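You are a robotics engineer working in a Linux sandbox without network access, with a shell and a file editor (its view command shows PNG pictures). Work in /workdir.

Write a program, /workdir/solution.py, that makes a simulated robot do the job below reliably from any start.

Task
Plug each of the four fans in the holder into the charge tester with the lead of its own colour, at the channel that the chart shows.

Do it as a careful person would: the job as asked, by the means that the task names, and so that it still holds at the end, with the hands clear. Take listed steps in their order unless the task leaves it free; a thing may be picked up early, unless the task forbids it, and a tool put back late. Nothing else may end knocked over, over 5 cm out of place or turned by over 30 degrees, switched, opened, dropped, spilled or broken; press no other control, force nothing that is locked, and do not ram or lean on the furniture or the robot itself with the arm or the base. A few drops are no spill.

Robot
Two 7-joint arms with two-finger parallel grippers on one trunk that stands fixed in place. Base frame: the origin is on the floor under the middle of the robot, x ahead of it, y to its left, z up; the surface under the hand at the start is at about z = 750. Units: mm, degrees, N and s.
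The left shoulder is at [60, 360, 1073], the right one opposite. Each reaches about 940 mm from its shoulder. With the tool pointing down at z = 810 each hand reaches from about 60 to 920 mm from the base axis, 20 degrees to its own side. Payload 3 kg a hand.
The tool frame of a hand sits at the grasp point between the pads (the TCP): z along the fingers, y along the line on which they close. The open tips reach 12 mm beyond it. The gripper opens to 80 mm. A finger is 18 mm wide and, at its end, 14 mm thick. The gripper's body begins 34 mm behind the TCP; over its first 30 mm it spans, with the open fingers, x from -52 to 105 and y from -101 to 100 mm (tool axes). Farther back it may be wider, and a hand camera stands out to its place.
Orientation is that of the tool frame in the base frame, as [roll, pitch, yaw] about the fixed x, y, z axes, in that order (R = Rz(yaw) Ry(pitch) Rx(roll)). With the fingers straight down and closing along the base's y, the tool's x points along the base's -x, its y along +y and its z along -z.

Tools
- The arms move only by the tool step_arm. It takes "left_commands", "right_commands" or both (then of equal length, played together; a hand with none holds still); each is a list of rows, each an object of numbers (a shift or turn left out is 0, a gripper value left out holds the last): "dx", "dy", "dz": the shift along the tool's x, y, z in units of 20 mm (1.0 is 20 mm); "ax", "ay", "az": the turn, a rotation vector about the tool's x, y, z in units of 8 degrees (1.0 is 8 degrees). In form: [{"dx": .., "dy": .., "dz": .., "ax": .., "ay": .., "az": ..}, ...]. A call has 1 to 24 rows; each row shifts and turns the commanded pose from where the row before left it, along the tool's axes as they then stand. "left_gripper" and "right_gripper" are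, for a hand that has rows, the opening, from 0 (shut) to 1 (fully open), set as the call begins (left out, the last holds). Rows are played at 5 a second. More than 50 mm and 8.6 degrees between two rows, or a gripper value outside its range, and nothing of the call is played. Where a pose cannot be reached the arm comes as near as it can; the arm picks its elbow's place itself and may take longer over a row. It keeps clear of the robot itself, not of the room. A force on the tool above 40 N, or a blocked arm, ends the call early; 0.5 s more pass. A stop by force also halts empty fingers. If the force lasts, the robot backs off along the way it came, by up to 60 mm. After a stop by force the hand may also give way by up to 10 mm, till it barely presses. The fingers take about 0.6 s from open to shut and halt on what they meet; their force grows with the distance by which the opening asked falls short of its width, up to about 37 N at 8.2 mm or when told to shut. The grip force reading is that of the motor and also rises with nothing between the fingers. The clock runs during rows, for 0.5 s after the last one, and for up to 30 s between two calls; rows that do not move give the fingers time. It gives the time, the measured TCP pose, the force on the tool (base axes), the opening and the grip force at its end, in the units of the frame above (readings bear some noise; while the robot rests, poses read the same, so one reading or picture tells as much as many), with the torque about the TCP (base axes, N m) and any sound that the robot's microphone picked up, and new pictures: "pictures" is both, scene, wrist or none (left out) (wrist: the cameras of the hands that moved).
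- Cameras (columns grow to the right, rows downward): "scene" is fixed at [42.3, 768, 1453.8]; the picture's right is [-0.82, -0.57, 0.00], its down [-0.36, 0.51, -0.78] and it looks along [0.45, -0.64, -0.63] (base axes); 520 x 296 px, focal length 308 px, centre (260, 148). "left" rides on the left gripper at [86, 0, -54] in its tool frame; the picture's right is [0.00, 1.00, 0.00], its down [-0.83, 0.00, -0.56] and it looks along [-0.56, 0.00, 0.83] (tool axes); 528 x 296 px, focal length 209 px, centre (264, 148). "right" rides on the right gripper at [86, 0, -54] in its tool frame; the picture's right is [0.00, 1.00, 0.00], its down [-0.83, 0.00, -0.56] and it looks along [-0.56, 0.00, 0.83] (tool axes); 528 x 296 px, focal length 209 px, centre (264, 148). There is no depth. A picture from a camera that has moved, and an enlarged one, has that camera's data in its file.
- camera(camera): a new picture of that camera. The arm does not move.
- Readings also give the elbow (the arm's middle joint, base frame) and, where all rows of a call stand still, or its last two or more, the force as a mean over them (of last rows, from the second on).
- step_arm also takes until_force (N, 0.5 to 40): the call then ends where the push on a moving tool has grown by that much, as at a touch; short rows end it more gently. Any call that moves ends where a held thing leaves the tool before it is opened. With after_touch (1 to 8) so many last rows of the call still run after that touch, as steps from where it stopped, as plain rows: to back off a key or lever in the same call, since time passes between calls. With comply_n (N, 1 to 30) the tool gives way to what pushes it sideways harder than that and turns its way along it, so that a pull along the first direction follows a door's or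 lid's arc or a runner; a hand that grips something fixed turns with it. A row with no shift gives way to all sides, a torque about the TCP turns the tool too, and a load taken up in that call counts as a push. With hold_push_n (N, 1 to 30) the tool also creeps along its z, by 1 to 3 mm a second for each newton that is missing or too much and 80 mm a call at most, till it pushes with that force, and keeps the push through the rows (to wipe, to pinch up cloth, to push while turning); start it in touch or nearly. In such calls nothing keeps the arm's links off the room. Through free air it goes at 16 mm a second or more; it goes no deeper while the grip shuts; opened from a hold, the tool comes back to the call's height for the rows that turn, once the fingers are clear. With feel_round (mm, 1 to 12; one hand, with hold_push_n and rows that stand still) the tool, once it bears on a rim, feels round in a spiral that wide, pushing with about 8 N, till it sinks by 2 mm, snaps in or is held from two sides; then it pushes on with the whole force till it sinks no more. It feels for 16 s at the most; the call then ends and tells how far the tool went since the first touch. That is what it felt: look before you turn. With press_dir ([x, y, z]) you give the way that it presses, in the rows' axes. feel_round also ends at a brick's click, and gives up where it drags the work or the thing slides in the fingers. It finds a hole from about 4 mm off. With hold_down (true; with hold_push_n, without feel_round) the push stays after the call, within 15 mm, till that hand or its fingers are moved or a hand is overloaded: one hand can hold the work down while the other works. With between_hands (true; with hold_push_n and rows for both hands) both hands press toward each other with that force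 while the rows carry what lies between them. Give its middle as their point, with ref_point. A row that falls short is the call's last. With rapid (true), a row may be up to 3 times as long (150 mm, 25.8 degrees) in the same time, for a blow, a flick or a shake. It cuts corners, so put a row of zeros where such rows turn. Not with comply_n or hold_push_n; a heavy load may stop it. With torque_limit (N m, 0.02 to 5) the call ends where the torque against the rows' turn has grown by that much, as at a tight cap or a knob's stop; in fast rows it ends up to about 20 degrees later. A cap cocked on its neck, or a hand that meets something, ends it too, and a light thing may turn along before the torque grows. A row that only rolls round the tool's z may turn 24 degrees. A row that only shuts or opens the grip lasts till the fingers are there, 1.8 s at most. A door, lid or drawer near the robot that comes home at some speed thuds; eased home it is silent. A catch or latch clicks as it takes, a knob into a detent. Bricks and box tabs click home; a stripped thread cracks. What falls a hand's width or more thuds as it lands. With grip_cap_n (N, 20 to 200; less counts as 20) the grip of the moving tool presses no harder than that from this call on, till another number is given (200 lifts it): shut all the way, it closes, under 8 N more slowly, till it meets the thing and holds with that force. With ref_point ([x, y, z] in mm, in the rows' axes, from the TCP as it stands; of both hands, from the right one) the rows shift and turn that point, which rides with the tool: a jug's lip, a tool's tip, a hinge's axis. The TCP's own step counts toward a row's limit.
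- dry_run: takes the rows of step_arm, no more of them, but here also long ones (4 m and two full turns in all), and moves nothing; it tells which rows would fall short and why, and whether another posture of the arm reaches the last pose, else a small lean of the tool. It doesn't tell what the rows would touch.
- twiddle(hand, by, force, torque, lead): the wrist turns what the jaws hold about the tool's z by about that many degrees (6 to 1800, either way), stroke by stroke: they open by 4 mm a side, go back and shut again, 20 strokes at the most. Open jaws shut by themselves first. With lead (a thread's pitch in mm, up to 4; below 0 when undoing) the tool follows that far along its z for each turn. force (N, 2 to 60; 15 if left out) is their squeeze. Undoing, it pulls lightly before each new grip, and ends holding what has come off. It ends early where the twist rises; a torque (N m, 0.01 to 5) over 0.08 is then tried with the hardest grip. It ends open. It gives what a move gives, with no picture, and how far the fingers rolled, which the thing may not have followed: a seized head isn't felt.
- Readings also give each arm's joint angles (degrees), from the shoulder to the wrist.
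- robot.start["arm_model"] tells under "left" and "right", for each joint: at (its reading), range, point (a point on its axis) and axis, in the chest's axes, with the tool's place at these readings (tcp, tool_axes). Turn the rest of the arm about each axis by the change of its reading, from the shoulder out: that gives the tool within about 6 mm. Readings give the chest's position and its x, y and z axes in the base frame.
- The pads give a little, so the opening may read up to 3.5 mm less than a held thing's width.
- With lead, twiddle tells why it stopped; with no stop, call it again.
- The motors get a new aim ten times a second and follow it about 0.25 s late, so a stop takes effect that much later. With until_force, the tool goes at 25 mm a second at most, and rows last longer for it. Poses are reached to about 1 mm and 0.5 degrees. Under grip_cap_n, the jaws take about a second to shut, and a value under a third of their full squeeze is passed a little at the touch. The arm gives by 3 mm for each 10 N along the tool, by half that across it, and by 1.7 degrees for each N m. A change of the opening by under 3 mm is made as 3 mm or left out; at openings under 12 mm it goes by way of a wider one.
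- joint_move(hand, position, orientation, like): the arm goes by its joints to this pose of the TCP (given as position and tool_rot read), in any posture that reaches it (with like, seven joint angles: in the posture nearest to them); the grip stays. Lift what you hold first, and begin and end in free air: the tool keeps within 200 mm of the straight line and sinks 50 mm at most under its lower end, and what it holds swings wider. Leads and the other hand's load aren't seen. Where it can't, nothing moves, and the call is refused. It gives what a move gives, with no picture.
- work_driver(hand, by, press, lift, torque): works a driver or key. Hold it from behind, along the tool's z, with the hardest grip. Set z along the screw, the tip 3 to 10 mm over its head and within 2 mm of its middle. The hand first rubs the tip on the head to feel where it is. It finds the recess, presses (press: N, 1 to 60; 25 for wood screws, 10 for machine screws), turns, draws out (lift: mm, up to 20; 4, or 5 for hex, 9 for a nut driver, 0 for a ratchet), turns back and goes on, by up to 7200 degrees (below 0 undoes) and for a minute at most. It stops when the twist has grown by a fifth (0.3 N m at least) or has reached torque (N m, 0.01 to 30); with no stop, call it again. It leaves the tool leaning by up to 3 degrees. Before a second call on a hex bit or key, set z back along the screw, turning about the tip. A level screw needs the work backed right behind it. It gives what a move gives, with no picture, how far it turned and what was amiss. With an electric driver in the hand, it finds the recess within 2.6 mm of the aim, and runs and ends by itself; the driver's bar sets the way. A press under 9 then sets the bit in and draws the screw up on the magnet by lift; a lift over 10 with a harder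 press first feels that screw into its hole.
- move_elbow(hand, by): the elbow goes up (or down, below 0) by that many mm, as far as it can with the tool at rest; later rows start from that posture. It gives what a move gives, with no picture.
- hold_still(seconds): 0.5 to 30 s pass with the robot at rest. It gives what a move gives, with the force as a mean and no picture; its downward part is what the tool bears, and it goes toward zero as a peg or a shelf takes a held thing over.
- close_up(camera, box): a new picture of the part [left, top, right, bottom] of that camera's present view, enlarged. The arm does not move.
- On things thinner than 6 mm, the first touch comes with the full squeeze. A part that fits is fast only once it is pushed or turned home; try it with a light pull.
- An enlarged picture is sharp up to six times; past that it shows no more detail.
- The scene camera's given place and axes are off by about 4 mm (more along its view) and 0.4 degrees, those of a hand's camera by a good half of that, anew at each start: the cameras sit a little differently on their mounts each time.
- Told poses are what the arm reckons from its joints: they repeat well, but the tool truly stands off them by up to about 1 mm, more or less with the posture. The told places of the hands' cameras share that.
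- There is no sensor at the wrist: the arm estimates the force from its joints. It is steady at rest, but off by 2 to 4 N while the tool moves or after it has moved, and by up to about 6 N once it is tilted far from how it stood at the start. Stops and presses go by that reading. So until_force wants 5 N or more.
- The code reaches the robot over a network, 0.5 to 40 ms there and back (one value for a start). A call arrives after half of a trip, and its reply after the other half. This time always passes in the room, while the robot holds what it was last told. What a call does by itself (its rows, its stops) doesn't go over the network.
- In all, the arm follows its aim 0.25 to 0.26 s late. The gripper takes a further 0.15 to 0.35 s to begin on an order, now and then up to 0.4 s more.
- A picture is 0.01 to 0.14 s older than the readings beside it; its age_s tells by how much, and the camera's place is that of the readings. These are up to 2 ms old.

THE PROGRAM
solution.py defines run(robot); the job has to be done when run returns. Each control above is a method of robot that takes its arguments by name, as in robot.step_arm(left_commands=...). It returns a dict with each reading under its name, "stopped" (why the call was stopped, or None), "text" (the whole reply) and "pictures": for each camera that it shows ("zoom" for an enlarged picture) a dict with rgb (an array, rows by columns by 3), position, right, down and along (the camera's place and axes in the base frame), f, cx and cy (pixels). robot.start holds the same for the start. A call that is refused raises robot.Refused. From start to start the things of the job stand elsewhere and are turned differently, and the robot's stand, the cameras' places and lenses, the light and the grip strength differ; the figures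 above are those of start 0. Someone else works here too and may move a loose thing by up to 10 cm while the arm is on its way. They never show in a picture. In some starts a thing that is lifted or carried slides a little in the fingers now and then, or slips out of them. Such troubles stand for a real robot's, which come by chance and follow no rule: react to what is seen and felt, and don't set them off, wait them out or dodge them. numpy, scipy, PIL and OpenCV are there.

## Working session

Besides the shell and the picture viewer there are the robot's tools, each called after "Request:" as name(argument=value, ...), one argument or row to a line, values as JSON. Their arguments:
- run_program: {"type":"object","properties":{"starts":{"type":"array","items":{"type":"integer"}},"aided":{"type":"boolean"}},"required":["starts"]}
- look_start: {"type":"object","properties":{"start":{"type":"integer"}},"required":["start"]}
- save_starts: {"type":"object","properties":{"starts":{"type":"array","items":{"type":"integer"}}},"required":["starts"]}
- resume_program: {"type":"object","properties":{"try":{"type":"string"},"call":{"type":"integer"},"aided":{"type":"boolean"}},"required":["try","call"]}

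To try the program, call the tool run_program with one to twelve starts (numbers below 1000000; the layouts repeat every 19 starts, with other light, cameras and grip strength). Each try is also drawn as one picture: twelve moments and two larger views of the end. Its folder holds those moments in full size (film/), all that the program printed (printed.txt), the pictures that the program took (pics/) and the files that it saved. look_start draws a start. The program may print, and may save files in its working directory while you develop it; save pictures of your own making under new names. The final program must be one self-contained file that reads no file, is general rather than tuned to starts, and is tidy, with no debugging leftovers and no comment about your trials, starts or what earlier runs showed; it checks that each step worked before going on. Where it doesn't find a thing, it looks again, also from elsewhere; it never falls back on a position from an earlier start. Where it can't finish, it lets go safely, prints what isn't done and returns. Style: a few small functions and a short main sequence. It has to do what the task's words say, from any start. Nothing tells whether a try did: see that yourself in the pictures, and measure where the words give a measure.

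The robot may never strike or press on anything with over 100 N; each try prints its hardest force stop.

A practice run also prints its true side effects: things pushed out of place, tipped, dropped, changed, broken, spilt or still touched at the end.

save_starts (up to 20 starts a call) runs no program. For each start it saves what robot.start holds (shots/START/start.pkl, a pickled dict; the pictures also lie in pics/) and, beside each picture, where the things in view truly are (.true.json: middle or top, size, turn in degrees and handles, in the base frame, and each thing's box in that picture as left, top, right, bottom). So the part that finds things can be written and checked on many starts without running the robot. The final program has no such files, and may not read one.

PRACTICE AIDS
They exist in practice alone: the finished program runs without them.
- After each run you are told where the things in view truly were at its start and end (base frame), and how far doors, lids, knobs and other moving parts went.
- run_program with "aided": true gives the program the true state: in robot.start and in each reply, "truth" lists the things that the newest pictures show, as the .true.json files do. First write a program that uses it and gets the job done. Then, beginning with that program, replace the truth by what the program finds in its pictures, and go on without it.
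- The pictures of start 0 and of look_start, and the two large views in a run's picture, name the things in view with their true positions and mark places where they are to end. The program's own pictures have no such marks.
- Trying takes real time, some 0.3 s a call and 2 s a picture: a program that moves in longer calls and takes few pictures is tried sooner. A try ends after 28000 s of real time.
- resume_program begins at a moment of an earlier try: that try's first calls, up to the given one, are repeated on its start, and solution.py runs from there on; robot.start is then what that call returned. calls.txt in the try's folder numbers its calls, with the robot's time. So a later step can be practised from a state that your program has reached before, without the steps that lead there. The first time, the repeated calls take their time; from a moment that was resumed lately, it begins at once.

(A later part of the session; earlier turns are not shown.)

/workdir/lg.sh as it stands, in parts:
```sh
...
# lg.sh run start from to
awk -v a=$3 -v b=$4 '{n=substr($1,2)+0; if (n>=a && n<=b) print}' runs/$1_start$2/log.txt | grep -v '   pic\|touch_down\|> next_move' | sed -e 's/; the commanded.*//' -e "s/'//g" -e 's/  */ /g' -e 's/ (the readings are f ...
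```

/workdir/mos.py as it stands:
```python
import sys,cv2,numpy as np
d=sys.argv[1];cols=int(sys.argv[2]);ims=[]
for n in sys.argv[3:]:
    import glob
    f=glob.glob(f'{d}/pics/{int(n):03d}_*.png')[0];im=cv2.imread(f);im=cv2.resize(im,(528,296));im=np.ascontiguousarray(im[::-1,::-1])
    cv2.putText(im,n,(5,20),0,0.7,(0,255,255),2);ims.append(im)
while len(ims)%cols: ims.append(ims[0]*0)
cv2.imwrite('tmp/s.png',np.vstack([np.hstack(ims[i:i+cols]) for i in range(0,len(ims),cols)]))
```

View /workdir/runs/052_start3040/film.png

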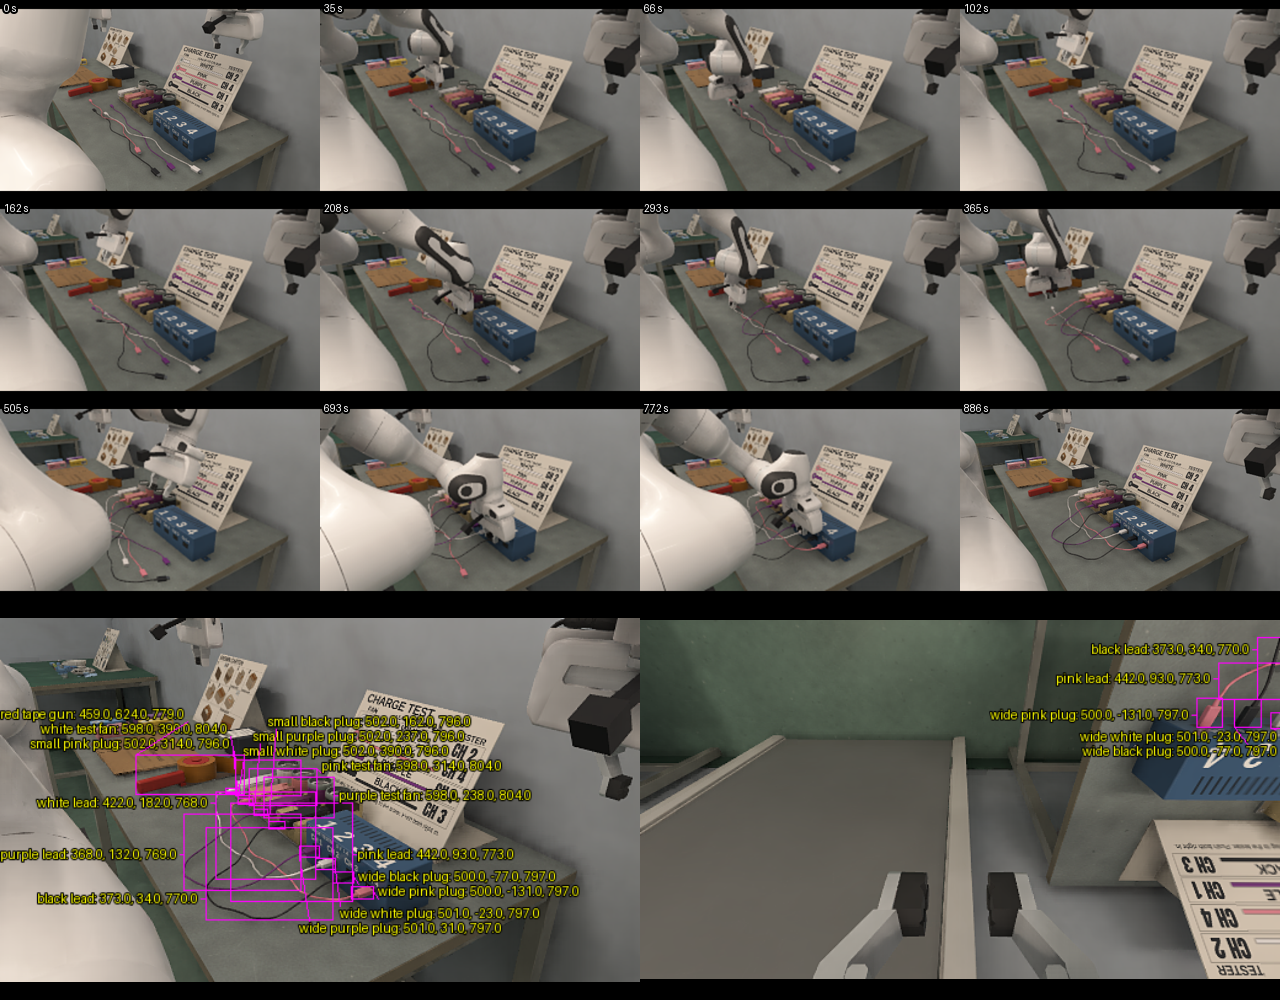

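```bash
cd /workdir && python3 mk.py 40
```

```text
(no output)
```

Request:
run_program(
  starts=[3040,3036,3035],
  aided=true,
)

```text
start 3040: the program ran to its end; ended at 842 s after 447 calls; force stops 2, the hardest at 40 N; side effects: none; picture: runs/053_start3040/film.png
truly, at the start (base frame, mm): white lead middle [447.0, 53.0, 753.0]; small white plug middle [405.0, 312.0, 754.0], turned 8.0 degrees; wide white plug middle [495.0, -208.0, 754.0], turned -170.0 degrees; pink lead middle [401.0, 237.0, 753.0]; small pink plug middle [394.0, 496.0, 754.0], turned -2.0 degrees; wide pink plug middle [391.0, -25.0, 755.0], turned 171.0 degrees; purple lead middle [450.0, 110.0, 752.0]; small purple plug middle [459.0, 374.0, 754.0], turned -2.0 degrees; wide purple plug middle [438.0, -157.0, 754.0], turned 178.0 degrees; black lead middle [381.0, 115.0, 752.0]; small black plug middle [373.0, 376.0, 754.0], turned 3.0 degrees; wide black plug middle [384.0, -150.0, 754.0], turned -178.0 degrees; wiring chart middle [813.0, 127.0, 883.0], turned -90.0 degrees; pink test fan middle [598.0, 314.0, 804.0], turned -180.0 degrees; white test fan middle [598.0, 390.0, 804.0], turned -180.0 degrees; purple test fan middle [598.0, 238.0, 804.0], turned -180.0 degrees
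truly, at the end (base frame, mm): white lead middle [421.0, 183.0, 771.0]; small white plug middle [502.0, 390.0, 796.0], turned -90.0 degrees; wide white plug middle [501.0, -23.0, 797.0], turned -90.0 degrees; pink lead middle [432.0, 94.0, 777.0]; small pink plug middle [502.0, 314.0, 796.0], turned -90.0 degrees; wide pink plug middle [501.0, -131.0, 797.0], turned -90.0 degrees; purple lead middle [437.0, 138.0, 770.0]; small purple plug middle [502.0, 238.0, 797.0], turned -90.0 degrees; wide purple plug middle [501.0, 31.0, 797.0], turned -90.0 degrees; black lead middle [408.0, 68.0, 771.0]; small black plug middle [502.0, 161.0, 797.0], turned -90.0 degrees; wide black plug middle [500.0, -77.0, 797.0], turned -90.0 degrees; white test fan middle [598.0, 390.0, 804.0], turned -180.0 degrees; red tape gun middle [459.0, 624.0, 779.0], turned 10.0 degrees; pink test fan middle [598.0, 314.0, 804.0], turned -180.0 degrees; purple test fan middle [598.0, 238.0, 804.0], turned -180.0 degrees

start 3036: the program ran to its end; ended at 870 s after 466 calls; force stops 2, the hardest at 40 N; side effects: none; picture: runs/053_start3036/film.png
truly, at the start (base frame, mm): white lead middle [411.0, 132.0, 752.0]; wide white plug middle [415.0, -135.0, 754.0], turned -179.0 degrees; pink lead middle [296.0, 111.0, 752.0]; wide pink plug middle [269.0, -155.0, 754.0], turned 174.0 degrees; purple lead middle [472.0, 23.0, 752.0]; small purple plug middle [459.0, 286.0, 754.0], turned 3.0 degrees; wide purple plug middle [486.0, -245.0, 754.0], turned -177.0 degrees; black lead middle [354.0, 54.0, 752.0]; wide black plug middle [320.0, -212.0, 754.0], turned 173.0 degrees; pink test fan middle [598.0, 264.0, 804.0], turned -180.0 degrees; purple test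 fan middle [598.0, 188.0, 804.0], turned -180.0 degrees; white test fan middle [598.0, 340.0, 804.0], turned -180.0 degrees; black test fan middle [598.0, 112.0, 804.0], turned -180.0 degrees; wiring chart middle [814.0, 84.0, 883.0], turned -89.0 degrees; red tape gun middle [459.0, 574.0, 779.0], turned 10.0 degrees
truly, at the end (base frame, mm): white lead middle [421.0, 134.0, 768.0]; small white plug middle [502.0, 341.0, 796.0], turned -90.0 degrees; wide white plug middle [501.0, -73.0, 797.0], turned -90.0 degrees; pink lead middle [429.0, 42.0, 784.0]; small pink plug middle [502.0, 264.0, 796.0], turned -89.0 degrees; wide pink plug middle [501.0, -181.0, 797.0], turned -90.0 degrees; purple lead middle [373.0, 66.0, 766.0]; small purple plug middle [502.0, 188.0, 796.0], turned -90.0 degrees; wide purple plug middle [501.0, -19.0, 797.0], turned -90.0 degrees; black lead middle [400.0, -16.0, 773.0]; small black plug middle [502.0, 112.0, 796.0], turned -90.0 degrees; wide black plug middle [501.0, -127.0, 797.0], turned -90.0 degrees; red tape gun middle [459.0, 574.0, 779.0], turned 10.0 degrees; white test fan middle [598.0, 341.0, 804.0], turned 180.0 degrees; pink test fan middle [598.0, 264.0, 804.0], turned -180.0 degrees; shipping label middle [680.0, 720.0, 825.0], turned -90.0 degrees

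start 3035: the program ran to its end; ended at 1038 s after 550 calls; force stops 4, the hardest at 41 N; side effects: none; picture: runs/053_start3035/film.png
truly, at the start (base frame, mm): white lead middle [431.0, 223.0, 752.0]; small white plug middle [448.0, 487.0, 754.0], turned -14.0 degrees; wide white plug middle [417.0, -44.0, 754.0], turned 176.0 degrees; pink lead middle [291.0, 108.0, 752.0]; wide pink plug middle [279.0, -160.0, 754.0], turned 178.0 degrees; purple lead middle [464.0, 161.0, 752.0]; small purple plug middle [456.0, 422.0, 754.0], turned 5.0 degrees; wide purple plug middle [466.0, -106.0, 754.0], turned -179.0 degrees; black lead middle [417.0, 261.0, 753.0]; small black plug middle [485.0, 514.0, 754.0], turned -13.0 degrees; wide black plug middle [364.0, 0.0, 754.0], turned 166.0 degrees; white test fan middle [598.0, 440.0, 804.0], turned -180.0 degrees; pink test fan middle [598.0, 364.0, 804.0], turned -180.0 degrees; wiring chart middle [819.0, 160.0, 883.0], turned -90.0 degrees; purple test fan middle [598.0, 288.0, 804.0], turned -180.0 degrees; black test fan middle [598.0, 212.0, 804.0], turned -180.0 degrees
truly, at the end (base frame, mm): white lead middle [422.0, 233.0, 769.0]; small white plug middle [502.0, 440.0, 796.0], turned -90.0 degrees; wide white plug middle [500.0, 27.0, 797.0], turned -90.0 degrees; pink lead middle [433.0, 142.0, 788.0]; small pink plug middle [502.0, 364.0, 796.0], turned -90.0 degrees; wide pink plug middle [501.0, -81.0, 797.0], turned -90.0 degrees; purple lead middle [375.0, 161.0, 768.0]; small purple plug middle [502.0, 288.0, 796.0], turned -90.0 degrees; wide purple plug middle [500.0, 81.0, 797.0], turned -90.0 degrees; black lead middle [421.0, 114.0, 770.0]; small black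 plug middle [502.0, 211.0, 796.0], turned -90.0 degrees; wide black plug middle [501.0, -27.0, 797.0], turned 90.0 degrees; white test fan middle [598.0, 440.0, 804.0], turned -180.0 degrees; pink test fan middle [598.0, 364.0, 804.0], turned -180.0 degrees; red tape gun middle [459.0, 674.0, 779.0], turned 10.0 degrees; purple test fan middle [598.0, 288.0, 804.0], turned 180.0 degrees
```

```bash
cd /workdir && cp main_v12.py solution.py; for s in 3040 3036 3035; do echo == $s; grep -B2 "passed its limit\|blocked" runs/053_start$s/log.txt | sed 's/ q \[[^]]*\]//; s/(right hand)//; s/(left hand)//; s/the force on the tool//' | cut -c1-175; done
```

```text
== 3040
[52 t=73]    . s l 3 [372.2 369.7 765.9] [180.   0. -86.] w 20.0 F [0.3 0.8 0.1]   
[53 t=75]    . s l 7 [372.3 369.7 765.9] [180.   0. -86.] w 11.4 F [0.2 0.6 0.2] {'left_gripper': 0.125}  
[54 t=78]    . s l 15 [373.7 370.3 762.4] [-180.    0.  -86.] w 11.7 F [-0.3  0.6 -1.1] {'until_force': 18} stopped in row 11 :  passed its limit at 40 N (the readings are fro
--
[369 t=681]    . s r 3 [ 335.9 -125.8  767.5] [180.   6.  84.] w 23.9 F [-0.2 -1.8  5.1]   
[370 t=683]    . s r 7 [ 335.9 -125.8  767.5] [180.   6.  84.] w 15.6 F [-0.1 -1.9  5.1] {'right_gripper': 0.18125}  
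[371 t=686]    . s r 16 [ 336.5 -125.6  763.4] [-180.    6.   84.] w 15.6 F [-0.7 -3.8  3. ] {'until_force': 18} stopped in row 11 :  passed its limit at 40 N (the readings ar
== 3036
[104 t=168]    . s l 3 [360.9 254.9 765.6] [-180.   -0.  -79.] w 19.9 F [-1.9 -0.7  0.5]   
[105 t=171]    . s l 7 [360.9 254.9 765.6] [-180.   -0.  -79.] w 11.6 F [-1.9 -0.9  0.3] {'left_gripper': 0.125}  
[106 t=174]    . s l 15 [360.9 255.  762.4] [180.  -0. -79.] w 11.8 F [-1.4 -1.9  0.1] {'until_force': 18} stopped in row 13 :  passed its limit at 40 N (the readings are from
--
[160 t=277]    . s l 3 [406.5 391.5 765.7] [-180.    0.  -90.] w 19.9 F [-2.1 -0.7  0. ]   
[161 t=279]    . s l 7 [406.5 391.5 765.6] [-180.    0.  -90.] w 11.6 F [-2.  -0.6 -0.1] {'left_gripper': 0.125}  
[162 t=282]    . s l 15 [405.5 387.2 768.6] [-180.   -0.  -90.] w 11.8 F [ 2.3 -3.4  2.2] {'until_force': 18} stopped in row 11 :  passed its limit at 40 N (the readings are f
== 3035
[152 t=258]    . s l 3 [305.3 371.5 799.4] [180. -25. 178.] w 42.0 F [3.2 0.2 0.9]   
[153 t=260]    . s l 7 [305.5 371.4 774.6] [-180.  -25.  178.] w 42.0 F [2.5 0.  2. ] {'until_force': 10}  
[154 t=264]    . s l 17 [305.8 371.7 765.1] [-180.  -25.  178.] w 42.2 F [ 2.2 -0.1  3.3] {'until_force': 5} stopped in row 15 :  passed its limit at 40 N (the readings are fr
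--
[178 t=305]    . s l 4 [382.1 375.5 766.5] [-180.    0. -101.] w 20.0 F [0.8 0.2 1.1] {'until_force': 10}  
[179 t=307]    . s l 7 [382.1 375.5 766.4] [-180.    0. -101.] w 11.6 F [0.9 0.3 1.3] {'left_gripper': 0.125}  
[180 t=310]    . s l 16 [380.2 374.9 765.7] [ 180.    0. -101.] w 11.8 F [-0.5  1.1  6. ] {'until_force': 18} stopped in row 12 :  passed its limit at 40 N (the readings are f
[181 t=310]    . s l 7 [381.6 375.  762.4] [ 180.   -0. -101.] w 11.2 F [0.2 0.5 1.4] {'left_gripper': 0.0} stopped in row 1 :  passed its limit at 41 N (the readings are from
--
[228 t=394]    . s l 3 [360.7 474.  766.2] [-180.    0.  -81.] w 20.0 F [0.8 1.  2.5]   
[229 t=396]    . s l 7 [360.7 473.9 766.3] [-180.    0.  -81.] w 11.6 F [0.8 0.7 2.6] {'left_gripper': 0.125}  
[230 t=398]    . s l 15 [360.8 473.3 762.3] [-180.    0.  -81.] w 11.8 F [2.4 1.4 1.3] {'until_force': 18} stopped in row 9 :  passed its limit at 40 N (the readings are from 
```

```bash
cd /workdir && python3 - <<'EOF'
L=[l.split() for l in open('runs/052_start3040/calls.txt')]
t0=0;row=[]
for n,t,_,name in L:
    d=float(t)-t0;t0=float(t)
    if name=='joint_move': print(' '.join(row)); row=[f'[{n}] J{d:.1f}']
    else: row.append({'step_arm':f'{d:.1f}','camera':'C','close_up':f'Z{n}','dry_run':'D'}[name])
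print(' '.join(row))
EOF
python3 mos.py runs/052_start3040 4 53 57 87 91 115 119 147 151 177 180 202 206 233 237 && python3 -c "
import cv2; im=cv2.imread('tmp/s.png'); cv2.imwrite('tmp/s.png',cv2.resize(im,None,fx=0.75,fy=0.75,interpolation=cv2.INTER_AREA))"
```

```text
2.7 Z2 2.5 Z4
[5] J1.4 2.1 C
[8] J3.4 Z9 1.7 1.1 Z12 1.3 1.1 Z15 1.4 Z17 1.3 1.2 Z20 2.3 Z22
[23] J3.8 1.9 C
[26] J3.5 Z27 2.1 1.1 Z30 1.3 1.2 Z33 1.3 1.1 Z36 1.3 1.1 Z39 1.1
[41] J1.8 1.7 1.1 C Z45 D 3.6 Z48 2.8 2.3 1.2 2.1 2.3 1.4 2.1 3.2 0.6 0.6 1.7 2.7 1.2 2.1 3.3 1.1 2.3 1.6
[67] J2.8 1.1 1.1 C Z71 D 3.3 Z74 2.4 2.1 1.1 3.6 1.1 2.3 1.7 2.1 1.1 2.1 1.2 2.3 1.1 2.4 2.2
[90] J2.0 1.6 1.1 C Z94 D 4.3 Z97 2.4 2.3 1.2 2.1 2.3 1.1 2.4 3.4 2.3 1.6 4.3 1.3 1.5 1.8 2.9 8.8 2.3 1.8 1.1
[117] J1.7 1.1 1.1 C Z121 D 3.6 Z124 2.8 2.3 1.1 2.3 2.2 1.3 1.1 2.3 2.7 2.3 1.5 3.3 1.4 1.5 1.7 3.2 2.3 1.7 1.2
[144] J1.8 1.2 C Z147 D 1.7 Z150 2.3 1.9 1.2 3.1 1.1 1.1 1.6 2.4 1.1 1.9 1.1 2.7 1.1 2.3 1.5
[166] J1.6 1.6 1.2 C Z170 D 3.3 Z173 2.0 2.3 2.1 2.1 1.4 1.1 2.1 2.8 2.4 1.5 3.3 2.9 1.4 1.5 1.7 3.0 2.5 2.3 1.7 1.2
[194] J1.9 1.2 1.1 C Z198 D 3.3 Z201 2.0 2.3 1.2 2.1 2.3 1.3 2.4 2.2 2.4 1.5 3.1 1.3 1.6 1.7 1.1 3.1 2.7 1.8 1.1
[221] J4.1
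[222] J3.9 1.1 1.1 C Z226 D 3.5 Z229 2.0 2.3 1.1 2.4 2.3 1.3 1.1 2.4 3.7 2.1 1.6 2.9 1.1 2.0 1.1 3.5 1.2 2.3 1.5
[249] J2.7 1.1 C Z252 D 2.9 Z255 2.0 2.1 1.2 2.7 1.1 2.4 1.6 2.9 1.1 1.9 1.2 2.1 1.2 2.3 1.5
[271] J3.6 1.6 C Z274 D 2.1 Z277 2.4 2.0 3.6 1.1 2.4 1.5 1.8 1.1 2.1 1.1 3.5 1.1 2.4 1.5
[292] J2.2 1.7 1.1 C Z296 D 3.3 Z299 2.5 2.4 2.1 2.1 1.3 1.1 2.2 3.7 2.3 1.5 3.2 2.5 1.3 1.6 1.7 1.1 4.1 2.1 1.7 1.2
[320] J1.5 1.2 C Z323 D 3.8 Z326 2.1 2.3 1.1 2.1 2.2 1.3 2.3 2.4 2.7 1.6 3.7 1.3 1.5 1.8 3.2 2.3 2.3 1.8 1.1
[346] J1.6 1.1 1.1 C Z350 D 2.2 Z353 2.7 2.3 2.1 2.3 1.3 2.4 3.5 2.1 1.6 2.3 1.3 1.5 1.8 3.4 3.0 2.1 1.7 1.1
[372] J1.6 1.2 1.1 C Z376 D 4.5 Z379 2.5 2.3 1.1 2.3 2.2 1.3 1.1 2.1 2.7 2.3 1.6 3.5 1.3 1.6 1.7 1.1 2.6 7.0 2.1 2.5 1.8 1.1
[402] J4.1
[403] J4.2 1.3 1.2 2.1 2.3 2.1 3.0 1.7 1.6 1.1 1.9 2.3 2.2 2.7 1.7 1.8 1.1 1.9 2.3 2.2 2.7 1.7 1.6 1.1 1.9 2.3 2.2 2.5 1.7 1.2
[433] J4.3
[434] J3.7 1.6 1.1 1.9 2.3 2.2 2.8 1.7 1.3 1.2 2.1 2.1 2.1 2.8 1.7 1.3 1.1 2.0 2.1 2.1 3.0 1.7 1.3 1.2 2.1 2.3 2.2 2.5 1.8 1.1
[464] J4.1
```

View /workdir/tmp/s.png

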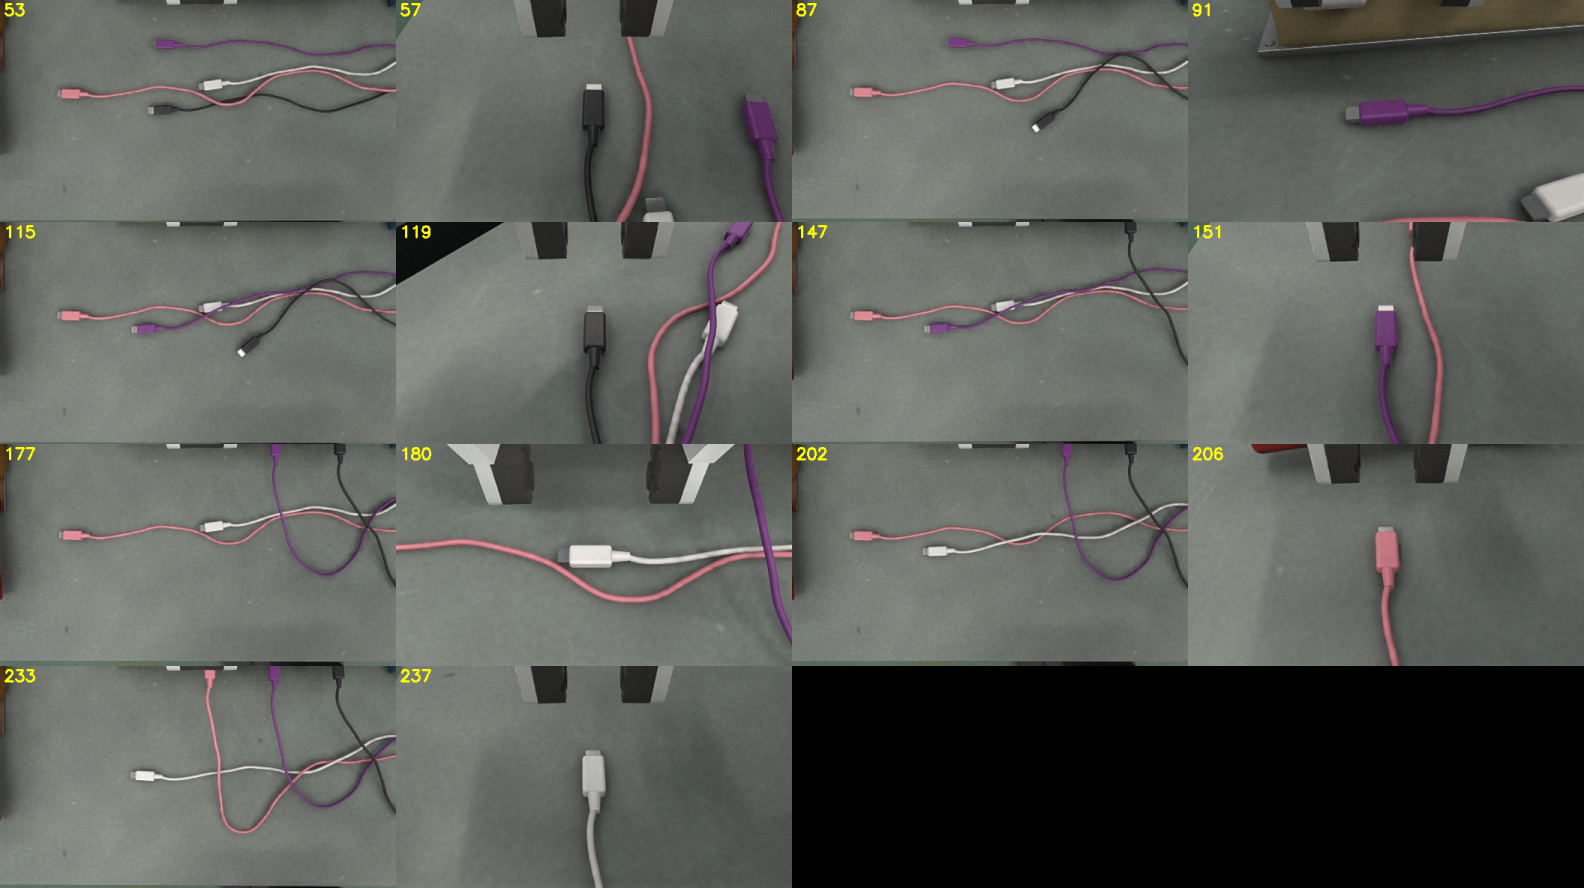

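```bash
cd /workdir && cmp main_v12.py solution.py && cmp main.py solution.py && echo same && wc solution.py && sed -n 45,70p runs/052_start3040/calls.txt
```

```text
same
 1175  7265 57112 solution.py
45 49.5 s close_up
46 59.5 s dry_run
47 63.1 s step_arm
48 63.1 s close_up
49 65.9 s step_arm
50 68.2 s step_arm
51 69.4 s step_arm
52 71.5 s step_arm
53 73.8 s step_arm
54 75.2 s step_arm
55 77.3 s step_arm
56 80.5 s step_arm
57 81.1 s step_arm
58 81.7 s step_arm
59 83.4 s step_arm
60 86.1 s step_arm
61 87.3 s step_arm
62 89.4 s step_arm
63 92.7 s step_arm
64 93.8 s step_arm
65 96.1 s step_arm
66 97.7 s step_arm
67 100.5 s joint_move
68 101.6 s step_arm
69 102.7 s step_arm
70 102.7 s camera
```

```bash
cd /workdir && sed -n 1,330p solution.py
```

```text
"""Plug each fan into the charge tester with the lead of its own colour, at the charted channel.

The left hand puts the small plugs into the fans, the right hand the wide plugs into the tester.
A plug is taken from the table by its sides and felt into its socket until it snaps. One that the
hand can't take that way is first laid on a free spot, pinched by its ends or drawn by its cable.
The table is surveyed anew before each move, and in the end each plug is felt for and pressed home.

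Units are mm and degrees. A pose is [x, y, z, yaw, tilt]: at yaw 0 the fingers close along y with
the camera behind them, and a positive tilt points them away from the camera.
"""
from dataclasses import dataclass, field, replace
from functools import lru_cache, partial
from itertools import combinations, permutations, product

import cv2
import numpy as np
from scipy.spatial.transform import Rotation

TABLE = 750.0
SOCKET_HEIGHT = 46.5
LEAD_SPAN = 480.0
HOVER = 60.0
EDGE_SHIFT = 0.18    # for each degree of tilt: from the middle of a fingertip to its part nearest the table
RIM = 24
UP = np.array([0, 0, 1.0, 0, 0])

# Brightness, redness and blueness of each colour, as log ratios to the bare table.
TONES = {'white': (0.28, 0.05, 0.02), 'pink': (0.16, 0.47, 0.11),
         'purple': (-0.11, 0.66, 0.73), 'black': (-0.42, 0.05, 0.04)}
DIGITS = {1: '...##. .####. ...##. ...##. ...##. ...##. ...##.',
          2: '.####. ##..## ....## ...##. .##... ##.... ######',
          3: '.####. ##..## ....## ..###. ....## ##..## .####.',
          4: '..###. .####. .#.##. ##.##. ###### ...##. ...##.'}


@dataclass(frozen=True)
class Kind:
    """The measures of one kind of plug and of the station with the four sockets for it."""
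    name: str
    length: float
    width: float
    height: float
    tip: tuple        # length and width of the metal tip
    tilt: float       # lean of the hand that keeps it off the station
    port: tuple       # half width and half height of the dark patch that marks a socket
    pitch: float      # from socket to socket
    blocks: tuple     # the station's parts: how far behind the sockets they begin, half width, height

    def on_edge(self):
        return replace(self, width=self.height, height=self.width)


SMALL = Kind('small', 24, 11.5, 7.5, (6.5, 8.3), 0, (4.6, 1.6), 76, ((-3, 136, 63), (9, 168, 50)))
WIDE = Kind('wide', 28, 16, 9, (9, 12), 6, (13.5, 8.5), 54, ((-3, 122, 89),))


@dataclass
class Place:
    """A point with a heading: the middle of a plug's body, the mouth of a socket."""
    point: np.ndarray
    heading: float

    def at(self, ahead=0.0, left=0.0, up=0.0):
        ahead, left, up = np.broadcast_arrays(ahead, left, up)
        return self.point + np.stack([ahead, left, up], -1) @ turned(self.heading).T

    def offsets(self, points):
        """How far ahead and to the left of this place some points are."""
        return np.moveaxis((points - self.point) @ turned(self.heading), -1, 0)[:2]


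@dataclass(eq=False)
class End:
    """One end of a lead and the socket that it belongs in."""
    colour: str
    kind: Kind
    socket: Place
    far_socket: Place
    plugged: bool = False
    tries: int = 0    # to plug it in
    moves: int = 0    # to lay it elsewhere
    misses: list = field(default_factory=list)    # grasps that didn't get it
    decoys: list = field(default_factory=list)    # places where something else looked like it

    @property
    def inward(self):
        """The shift of a pose by 1 mm into the socket."""
        return np.r_[turned(self.socket.heading)[:, 0], 0, 0]

    def unwound(self, heading):
        """A heading of the plug, counted from the way that it points when the lead lies straight."""
        straight = bearing(self.socket.point - self.far_socket.point)
        return round(straight + wrapped(heading - straight))


@dataclass
class Grasp:
    """A way to hold a plug: by its sides or pinched by its ends, the hand turned against it."""
    pinch: bool
    turn: float
    tilt: float


class Stuck(Exception):
    """The job can't go on."""


# ---------------------------------------------------------------- geometry

def turned(angle):
    """The rotation about the vertical."""
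    cos, sin = np.cos(np.radians(angle)), np.sin(np.radians(angle))
    return np.array([[cos, -sin, 0], [sin, cos, 0], [0, 0, 1]])


def wrapped(angle):
    return (angle + 180) % 360 - 180


def bearing(way):
    return np.degrees(np.arctan2(way[1], way[0]))


def ramp(value, low, high):
    return np.clip((value - low) / (high - low), 0, 1)


def tool_axes(pose):
    cos, sin = np.cos(np.radians(pose[4])), np.sin(np.radians(pose[4]))
    return turned(pose[3]) @ np.array([[-cos, 0, sin], [0, 1, 0], [-sin, 0, -cos]])


def pose_at(place, ahead, up, tilt, left=0.0):
    """A pose near a place, facing the way it heads."""
    return np.r_[place.at(ahead, left, up), place.heading, tilt]


def grid(middle, half_x, half_y, step):
    """Level points round a middle; rows run along x and columns along y."""
    x, y = np.meshgrid(np.arange(-half_x, half_x + step / 2, step),
                       np.arange(-half_y, half_y + step / 2, step), indexing='ij')
    return middle + np.stack([x, y, 0 * x], -1)


def distance_to_lines(point, start, ends):
    """How far a point is from the stretches between a start and each of some ends."""
    ways = ends - start
    share = np.clip(ways @ (point - start) / (np.square(ways).sum(-1) + 1), 0, 1)
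    return np.linalg.norm(start + share[:, None] * ways - point, axis=-1)


def peak(score):
    return np.unravel_index(np.argmax(score), score.shape)


# ---------------------------------------------------------------- the hands

class Hand:
    """One arm with its gripper and camera."""

    def __init__(self, robot, side, sounds):
        self.robot, self.side, self.sounds = robot, side, sounds
        self.outward = 1 if side == 'left' else -1
        self.shoulder = np.array([60, 360 * self.outward, 1073.0])
        self.mount = np.array([85.6, 0, -53.7])
        self.pose, self.shut = np.zeros(5), False
        self.read(robot.start)

    def listen(self, reply):
        """Notes the sounds of a plug going home or coming out."""
        heard = reply.get('text', '').partition('heard:')[2]
        self.sounds.update(sound for sound in ('snap', 'pop') if sound in heard)
        return reply

    def read(self, reply):
        self.reply = self.listen(reply)
        self.width = reply[self.side + '_grip_width']
        self.axes = Rotation.from_euler('xyz', reply[self.side + '_tool_rot'], degrees=True).as_matrix()
        yaw = np.degrees(np.arctan2(-self.axes[0, 1], self.axes[1, 1]))
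        tilt = np.degrees(np.arctan2(-self.axes[2, 0], -self.axes[2, 2]))
        self.pose = np.r_[reply[self.side + '_position'], self.pose[3] + wrapped(yaw - self.pose[3]), tilt]

    def play(self, rows, opening=None, **options):
        """Plays rows; false if they were stopped."""
        if opening is not None:
            options[self.side + '_gripper'], self.shut = opening / 80, opening == 0
        for first in range(0, len(rows), 20):
            self.read(self.robot.step_arm(**{self.side + '_commands': rows[first:first + 20]}, **options))
            if self.reply['stopped']:
                if 'left the tool' in self.reply['stopped']:
                    print(f'A plug slipped out of the {self.side} hand.')
                return False
        return True

    def rows(self, poses):
        """The rows that lead from here through some poses."""
        rows, point, axes = [], self.pose[:3], self.axes
        for pose in poses:
            shift = axes.T @ (pose[:3] - point) / 20
            point, before, axes = pose[:3], axes, tool_axes(pose)
            turn = Rotation.from_matrix(before.T @ axes).as_rotvec(degrees=True) / 8
            rows.append(dict(zip(('dx', 'dy', 'dz', 'ax', 'ay', 'az'), map(float, [*shift, *turn]))))
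        return rows

    def move(self, goal, step=45.0, **options):
        """Goes straight to a pose and settles there; false if it didn't get there."""
        way = goal - self.pose
        count = int(max(np.linalg.norm(way[:3]) / step, np.linalg.norm(way[3:]) / 8)) + 1
        askew = Rotation.from_matrix(self.axes.T @ tool_axes(self.pose)).magnitude() > np.radians(0.5)
        rows = self.rows(np.linspace(self.pose, goal, count + 1)[0 if askew else 1:])
        if askew:
            rows[:1] = [{key: value / 5 for key, value in rows[0].items()}] * 5
        return self.play(rows + [{}] * 2, **options) and np.abs(goal - self.pose).max() < 6

    def can_follow(self, poses):
        """Whether the arm, as it stands, can go straight from one pose to the next."""
        path = [pose for start, goal in zip([self.pose] + poses, poses) for pose in np.linspace(start, goal, 4)[1:]]
        reply = self.listen(self.robot.dry_run(**{self.side + '_commands': self.rows(path)}))
        return 'every row is in reach' in reply['text']

    def align(self, goal, **options):
        """Goes to a pose and takes out what it was missed by."""
        return self.move(goal, **options) and (np.abs(goal - self.pose).max() < 0.4 or self.move(goal))

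    def swing(self, goal, lean=1):
        """Takes the empty hand to a high pose in a fresh posture. An elbow that leans gives the wrist most play."""
        if self.pose[2] < TABLE + 110:
            self.move(np.r_[self.pose[:2], TABLE + 120, self.pose[3:]])
        angles = Rotation.from_matrix(tool_axes(goal)).as_euler('xyz', degrees=True)
        posture = [-72 * lean, -30, 80 * lean, 130, 28 * lean, 87, 0]
        try:
            self.read(self.robot.joint_move(hand=self.side, position=goal[:3].tolist(), orientation=angles.tolist(),
                                            like=posture))
            self.pose[3] = wrapped(self.pose[3])
        except self.robot.Refused:
            self.move(goal)

    def grip(self, opening):
        self.play([{}] * 7, opening)
        return self.width

    def holding(self):
        """Whether the fingers are shut on something, if only a cable."""
        return self.shut and self.width >= 0.2

    def reaches(self, pose):
        """Whether the arm gets to a pose with ease, without folding up or stretching out."""
        axis = tool_axes(pose)[:, 2]
        way = pose[:3] - 207 * axis - self.shoulder
        return 222 < np.hypot(way @ axis, np.linalg.norm(np.cross(way, axis)) - 88) < 700

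    def look(self, box=None):
        """A picture of the whole view or of a part of it, from the calibrated place of the camera."""
        if box is None:
            picture = self.listen(self.robot.camera(camera=self.side))['pictures'][self.side]
        else:
            picture = self.listen(self.robot.close_up(camera=self.side, box=[int(v) for v in box]))['pictures']['zoom']
        return dict(picture, position=self.pose[:3] + self.axes @ self.mount, rgb=picture['rgb'].astype(np.float32))

    def look_at(self, point, zoom):
        x, y, z = self.axes.T @ (point - self.pose[:3]) - self.mount
        depth = 0.827 * z - 0.562 * x
        middle = np.array([264, 148]) + 209 * np.array([y, -0.827 * x - 0.562 * z]) / depth
        half = np.array([264, 148]) / zoom
        middle = np.clip(middle, half, np.array([528, 296]) - half)
        return self.look([*(middle - half), *(middle + half)])

    def calibrate(self):
        """Finds where the camera sits from how it sees the dark pads of the shut fingers, which end in a step."""
        self.grip(0)
        y, z = np.arange(-16, 16, 0.05), np.arange(12, -18, -0.05)
        face = np.stack(np.broadcast_arrays(9.0, y, z[:, None]), -1)
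        grey = sample(self.look([198, 196, 330, 270]), self.pose[:3] + face @ self.axes.T).mean(-1)
        across, middle = np.median(grey[120:260], 0), len(y) // 2
        bright = grey > (across[middle] + np.percentile(across, 85)) / 2
        left, right = y[middle - bright[:, middle::-1].argmax(1)], y[middle + bright[:, middle:].argmax(1)]
        for pads in blobs(abs(right - left - 17)[:, None] < 1.9)[:1]:
            rows = np.flatnonzero(pads)
            left, right = np.median(left[rows[-160:]]), np.median(right[rows[-160:]])
            seen = np.array([9, (left + right) / 2, z[rows[-1]]])
            self.mount = np.array([9, 0, -4.85]) - (seen - self.mount) * 16.6 / (right - left)

    def stow(self):
        """Takes the hand up and out of the other one's way."""
        self.swing(np.array([480, 480 * self.outward, 1100, 0, 0]), lean=0)


# ---------------------------------------------------------------- pictures

def project(picture, points):
    way = points - picture['position']
    scale = picture['f'] / np.maximum(way @ picture['along'], 1)
    return picture['cx'] + scale * (way @ picture['right']) - 0.5, picture['cy'] + scale * (way @ picture['down']) - 0.5


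def sample(picture, points):
    """The colours in which a picture shows a two-dimensional array of points."""
    u, v = project(picture, points)
    return cv2.remap(picture['rgb'], u.astype(np.float32), v.astype(np.float32), cv2.INTER_LINEAR,
                     borderMode=cv2.BORDER_REPLICATE)


def shows(picture, points):
    u, v = project(picture, points)
    rows, columns = picture['rgb'].shape[:2]
    return (u >= 0) & (u <= columns - 1) & (v >= 0) & (v <= rows - 1)


def middling(rgb):
    return np.median(rgb.reshape(-1, 3), 0)


def tone(rgb, reference):
    red, green, blue = np.moveaxis(np.log((rgb + 4) / (reference + 4)), -1, 0)
    return np.stack([(red + green + blue) / 6, red - green, blue - green], -1)


def strengths(tones):
    """For each colour, how strongly (about 1 in full) each of some tones is of that colour."""
    known = np.array(list(TONES.values()))
    sizes = np.linalg.norm(known, axis=1)
    parts = tones @ (known.T / sizes)
    kept = (parts >= parts.max(-1, keepdims=True)) & (parts > 0.8 * np.linalg.norm(tones, axis=-1, keepdims=True))
    return dict(zip(TONES, np.moveaxis(kept * parts / sizes, -1, 0).astype(np.float32)))


def name_colours(tones, colours):
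    """The order of some colours that fits some tones best."""
    return min(permutations(colours), key=lambda order: np.square(tones - [TONES[c] for c in order]).sum())
```

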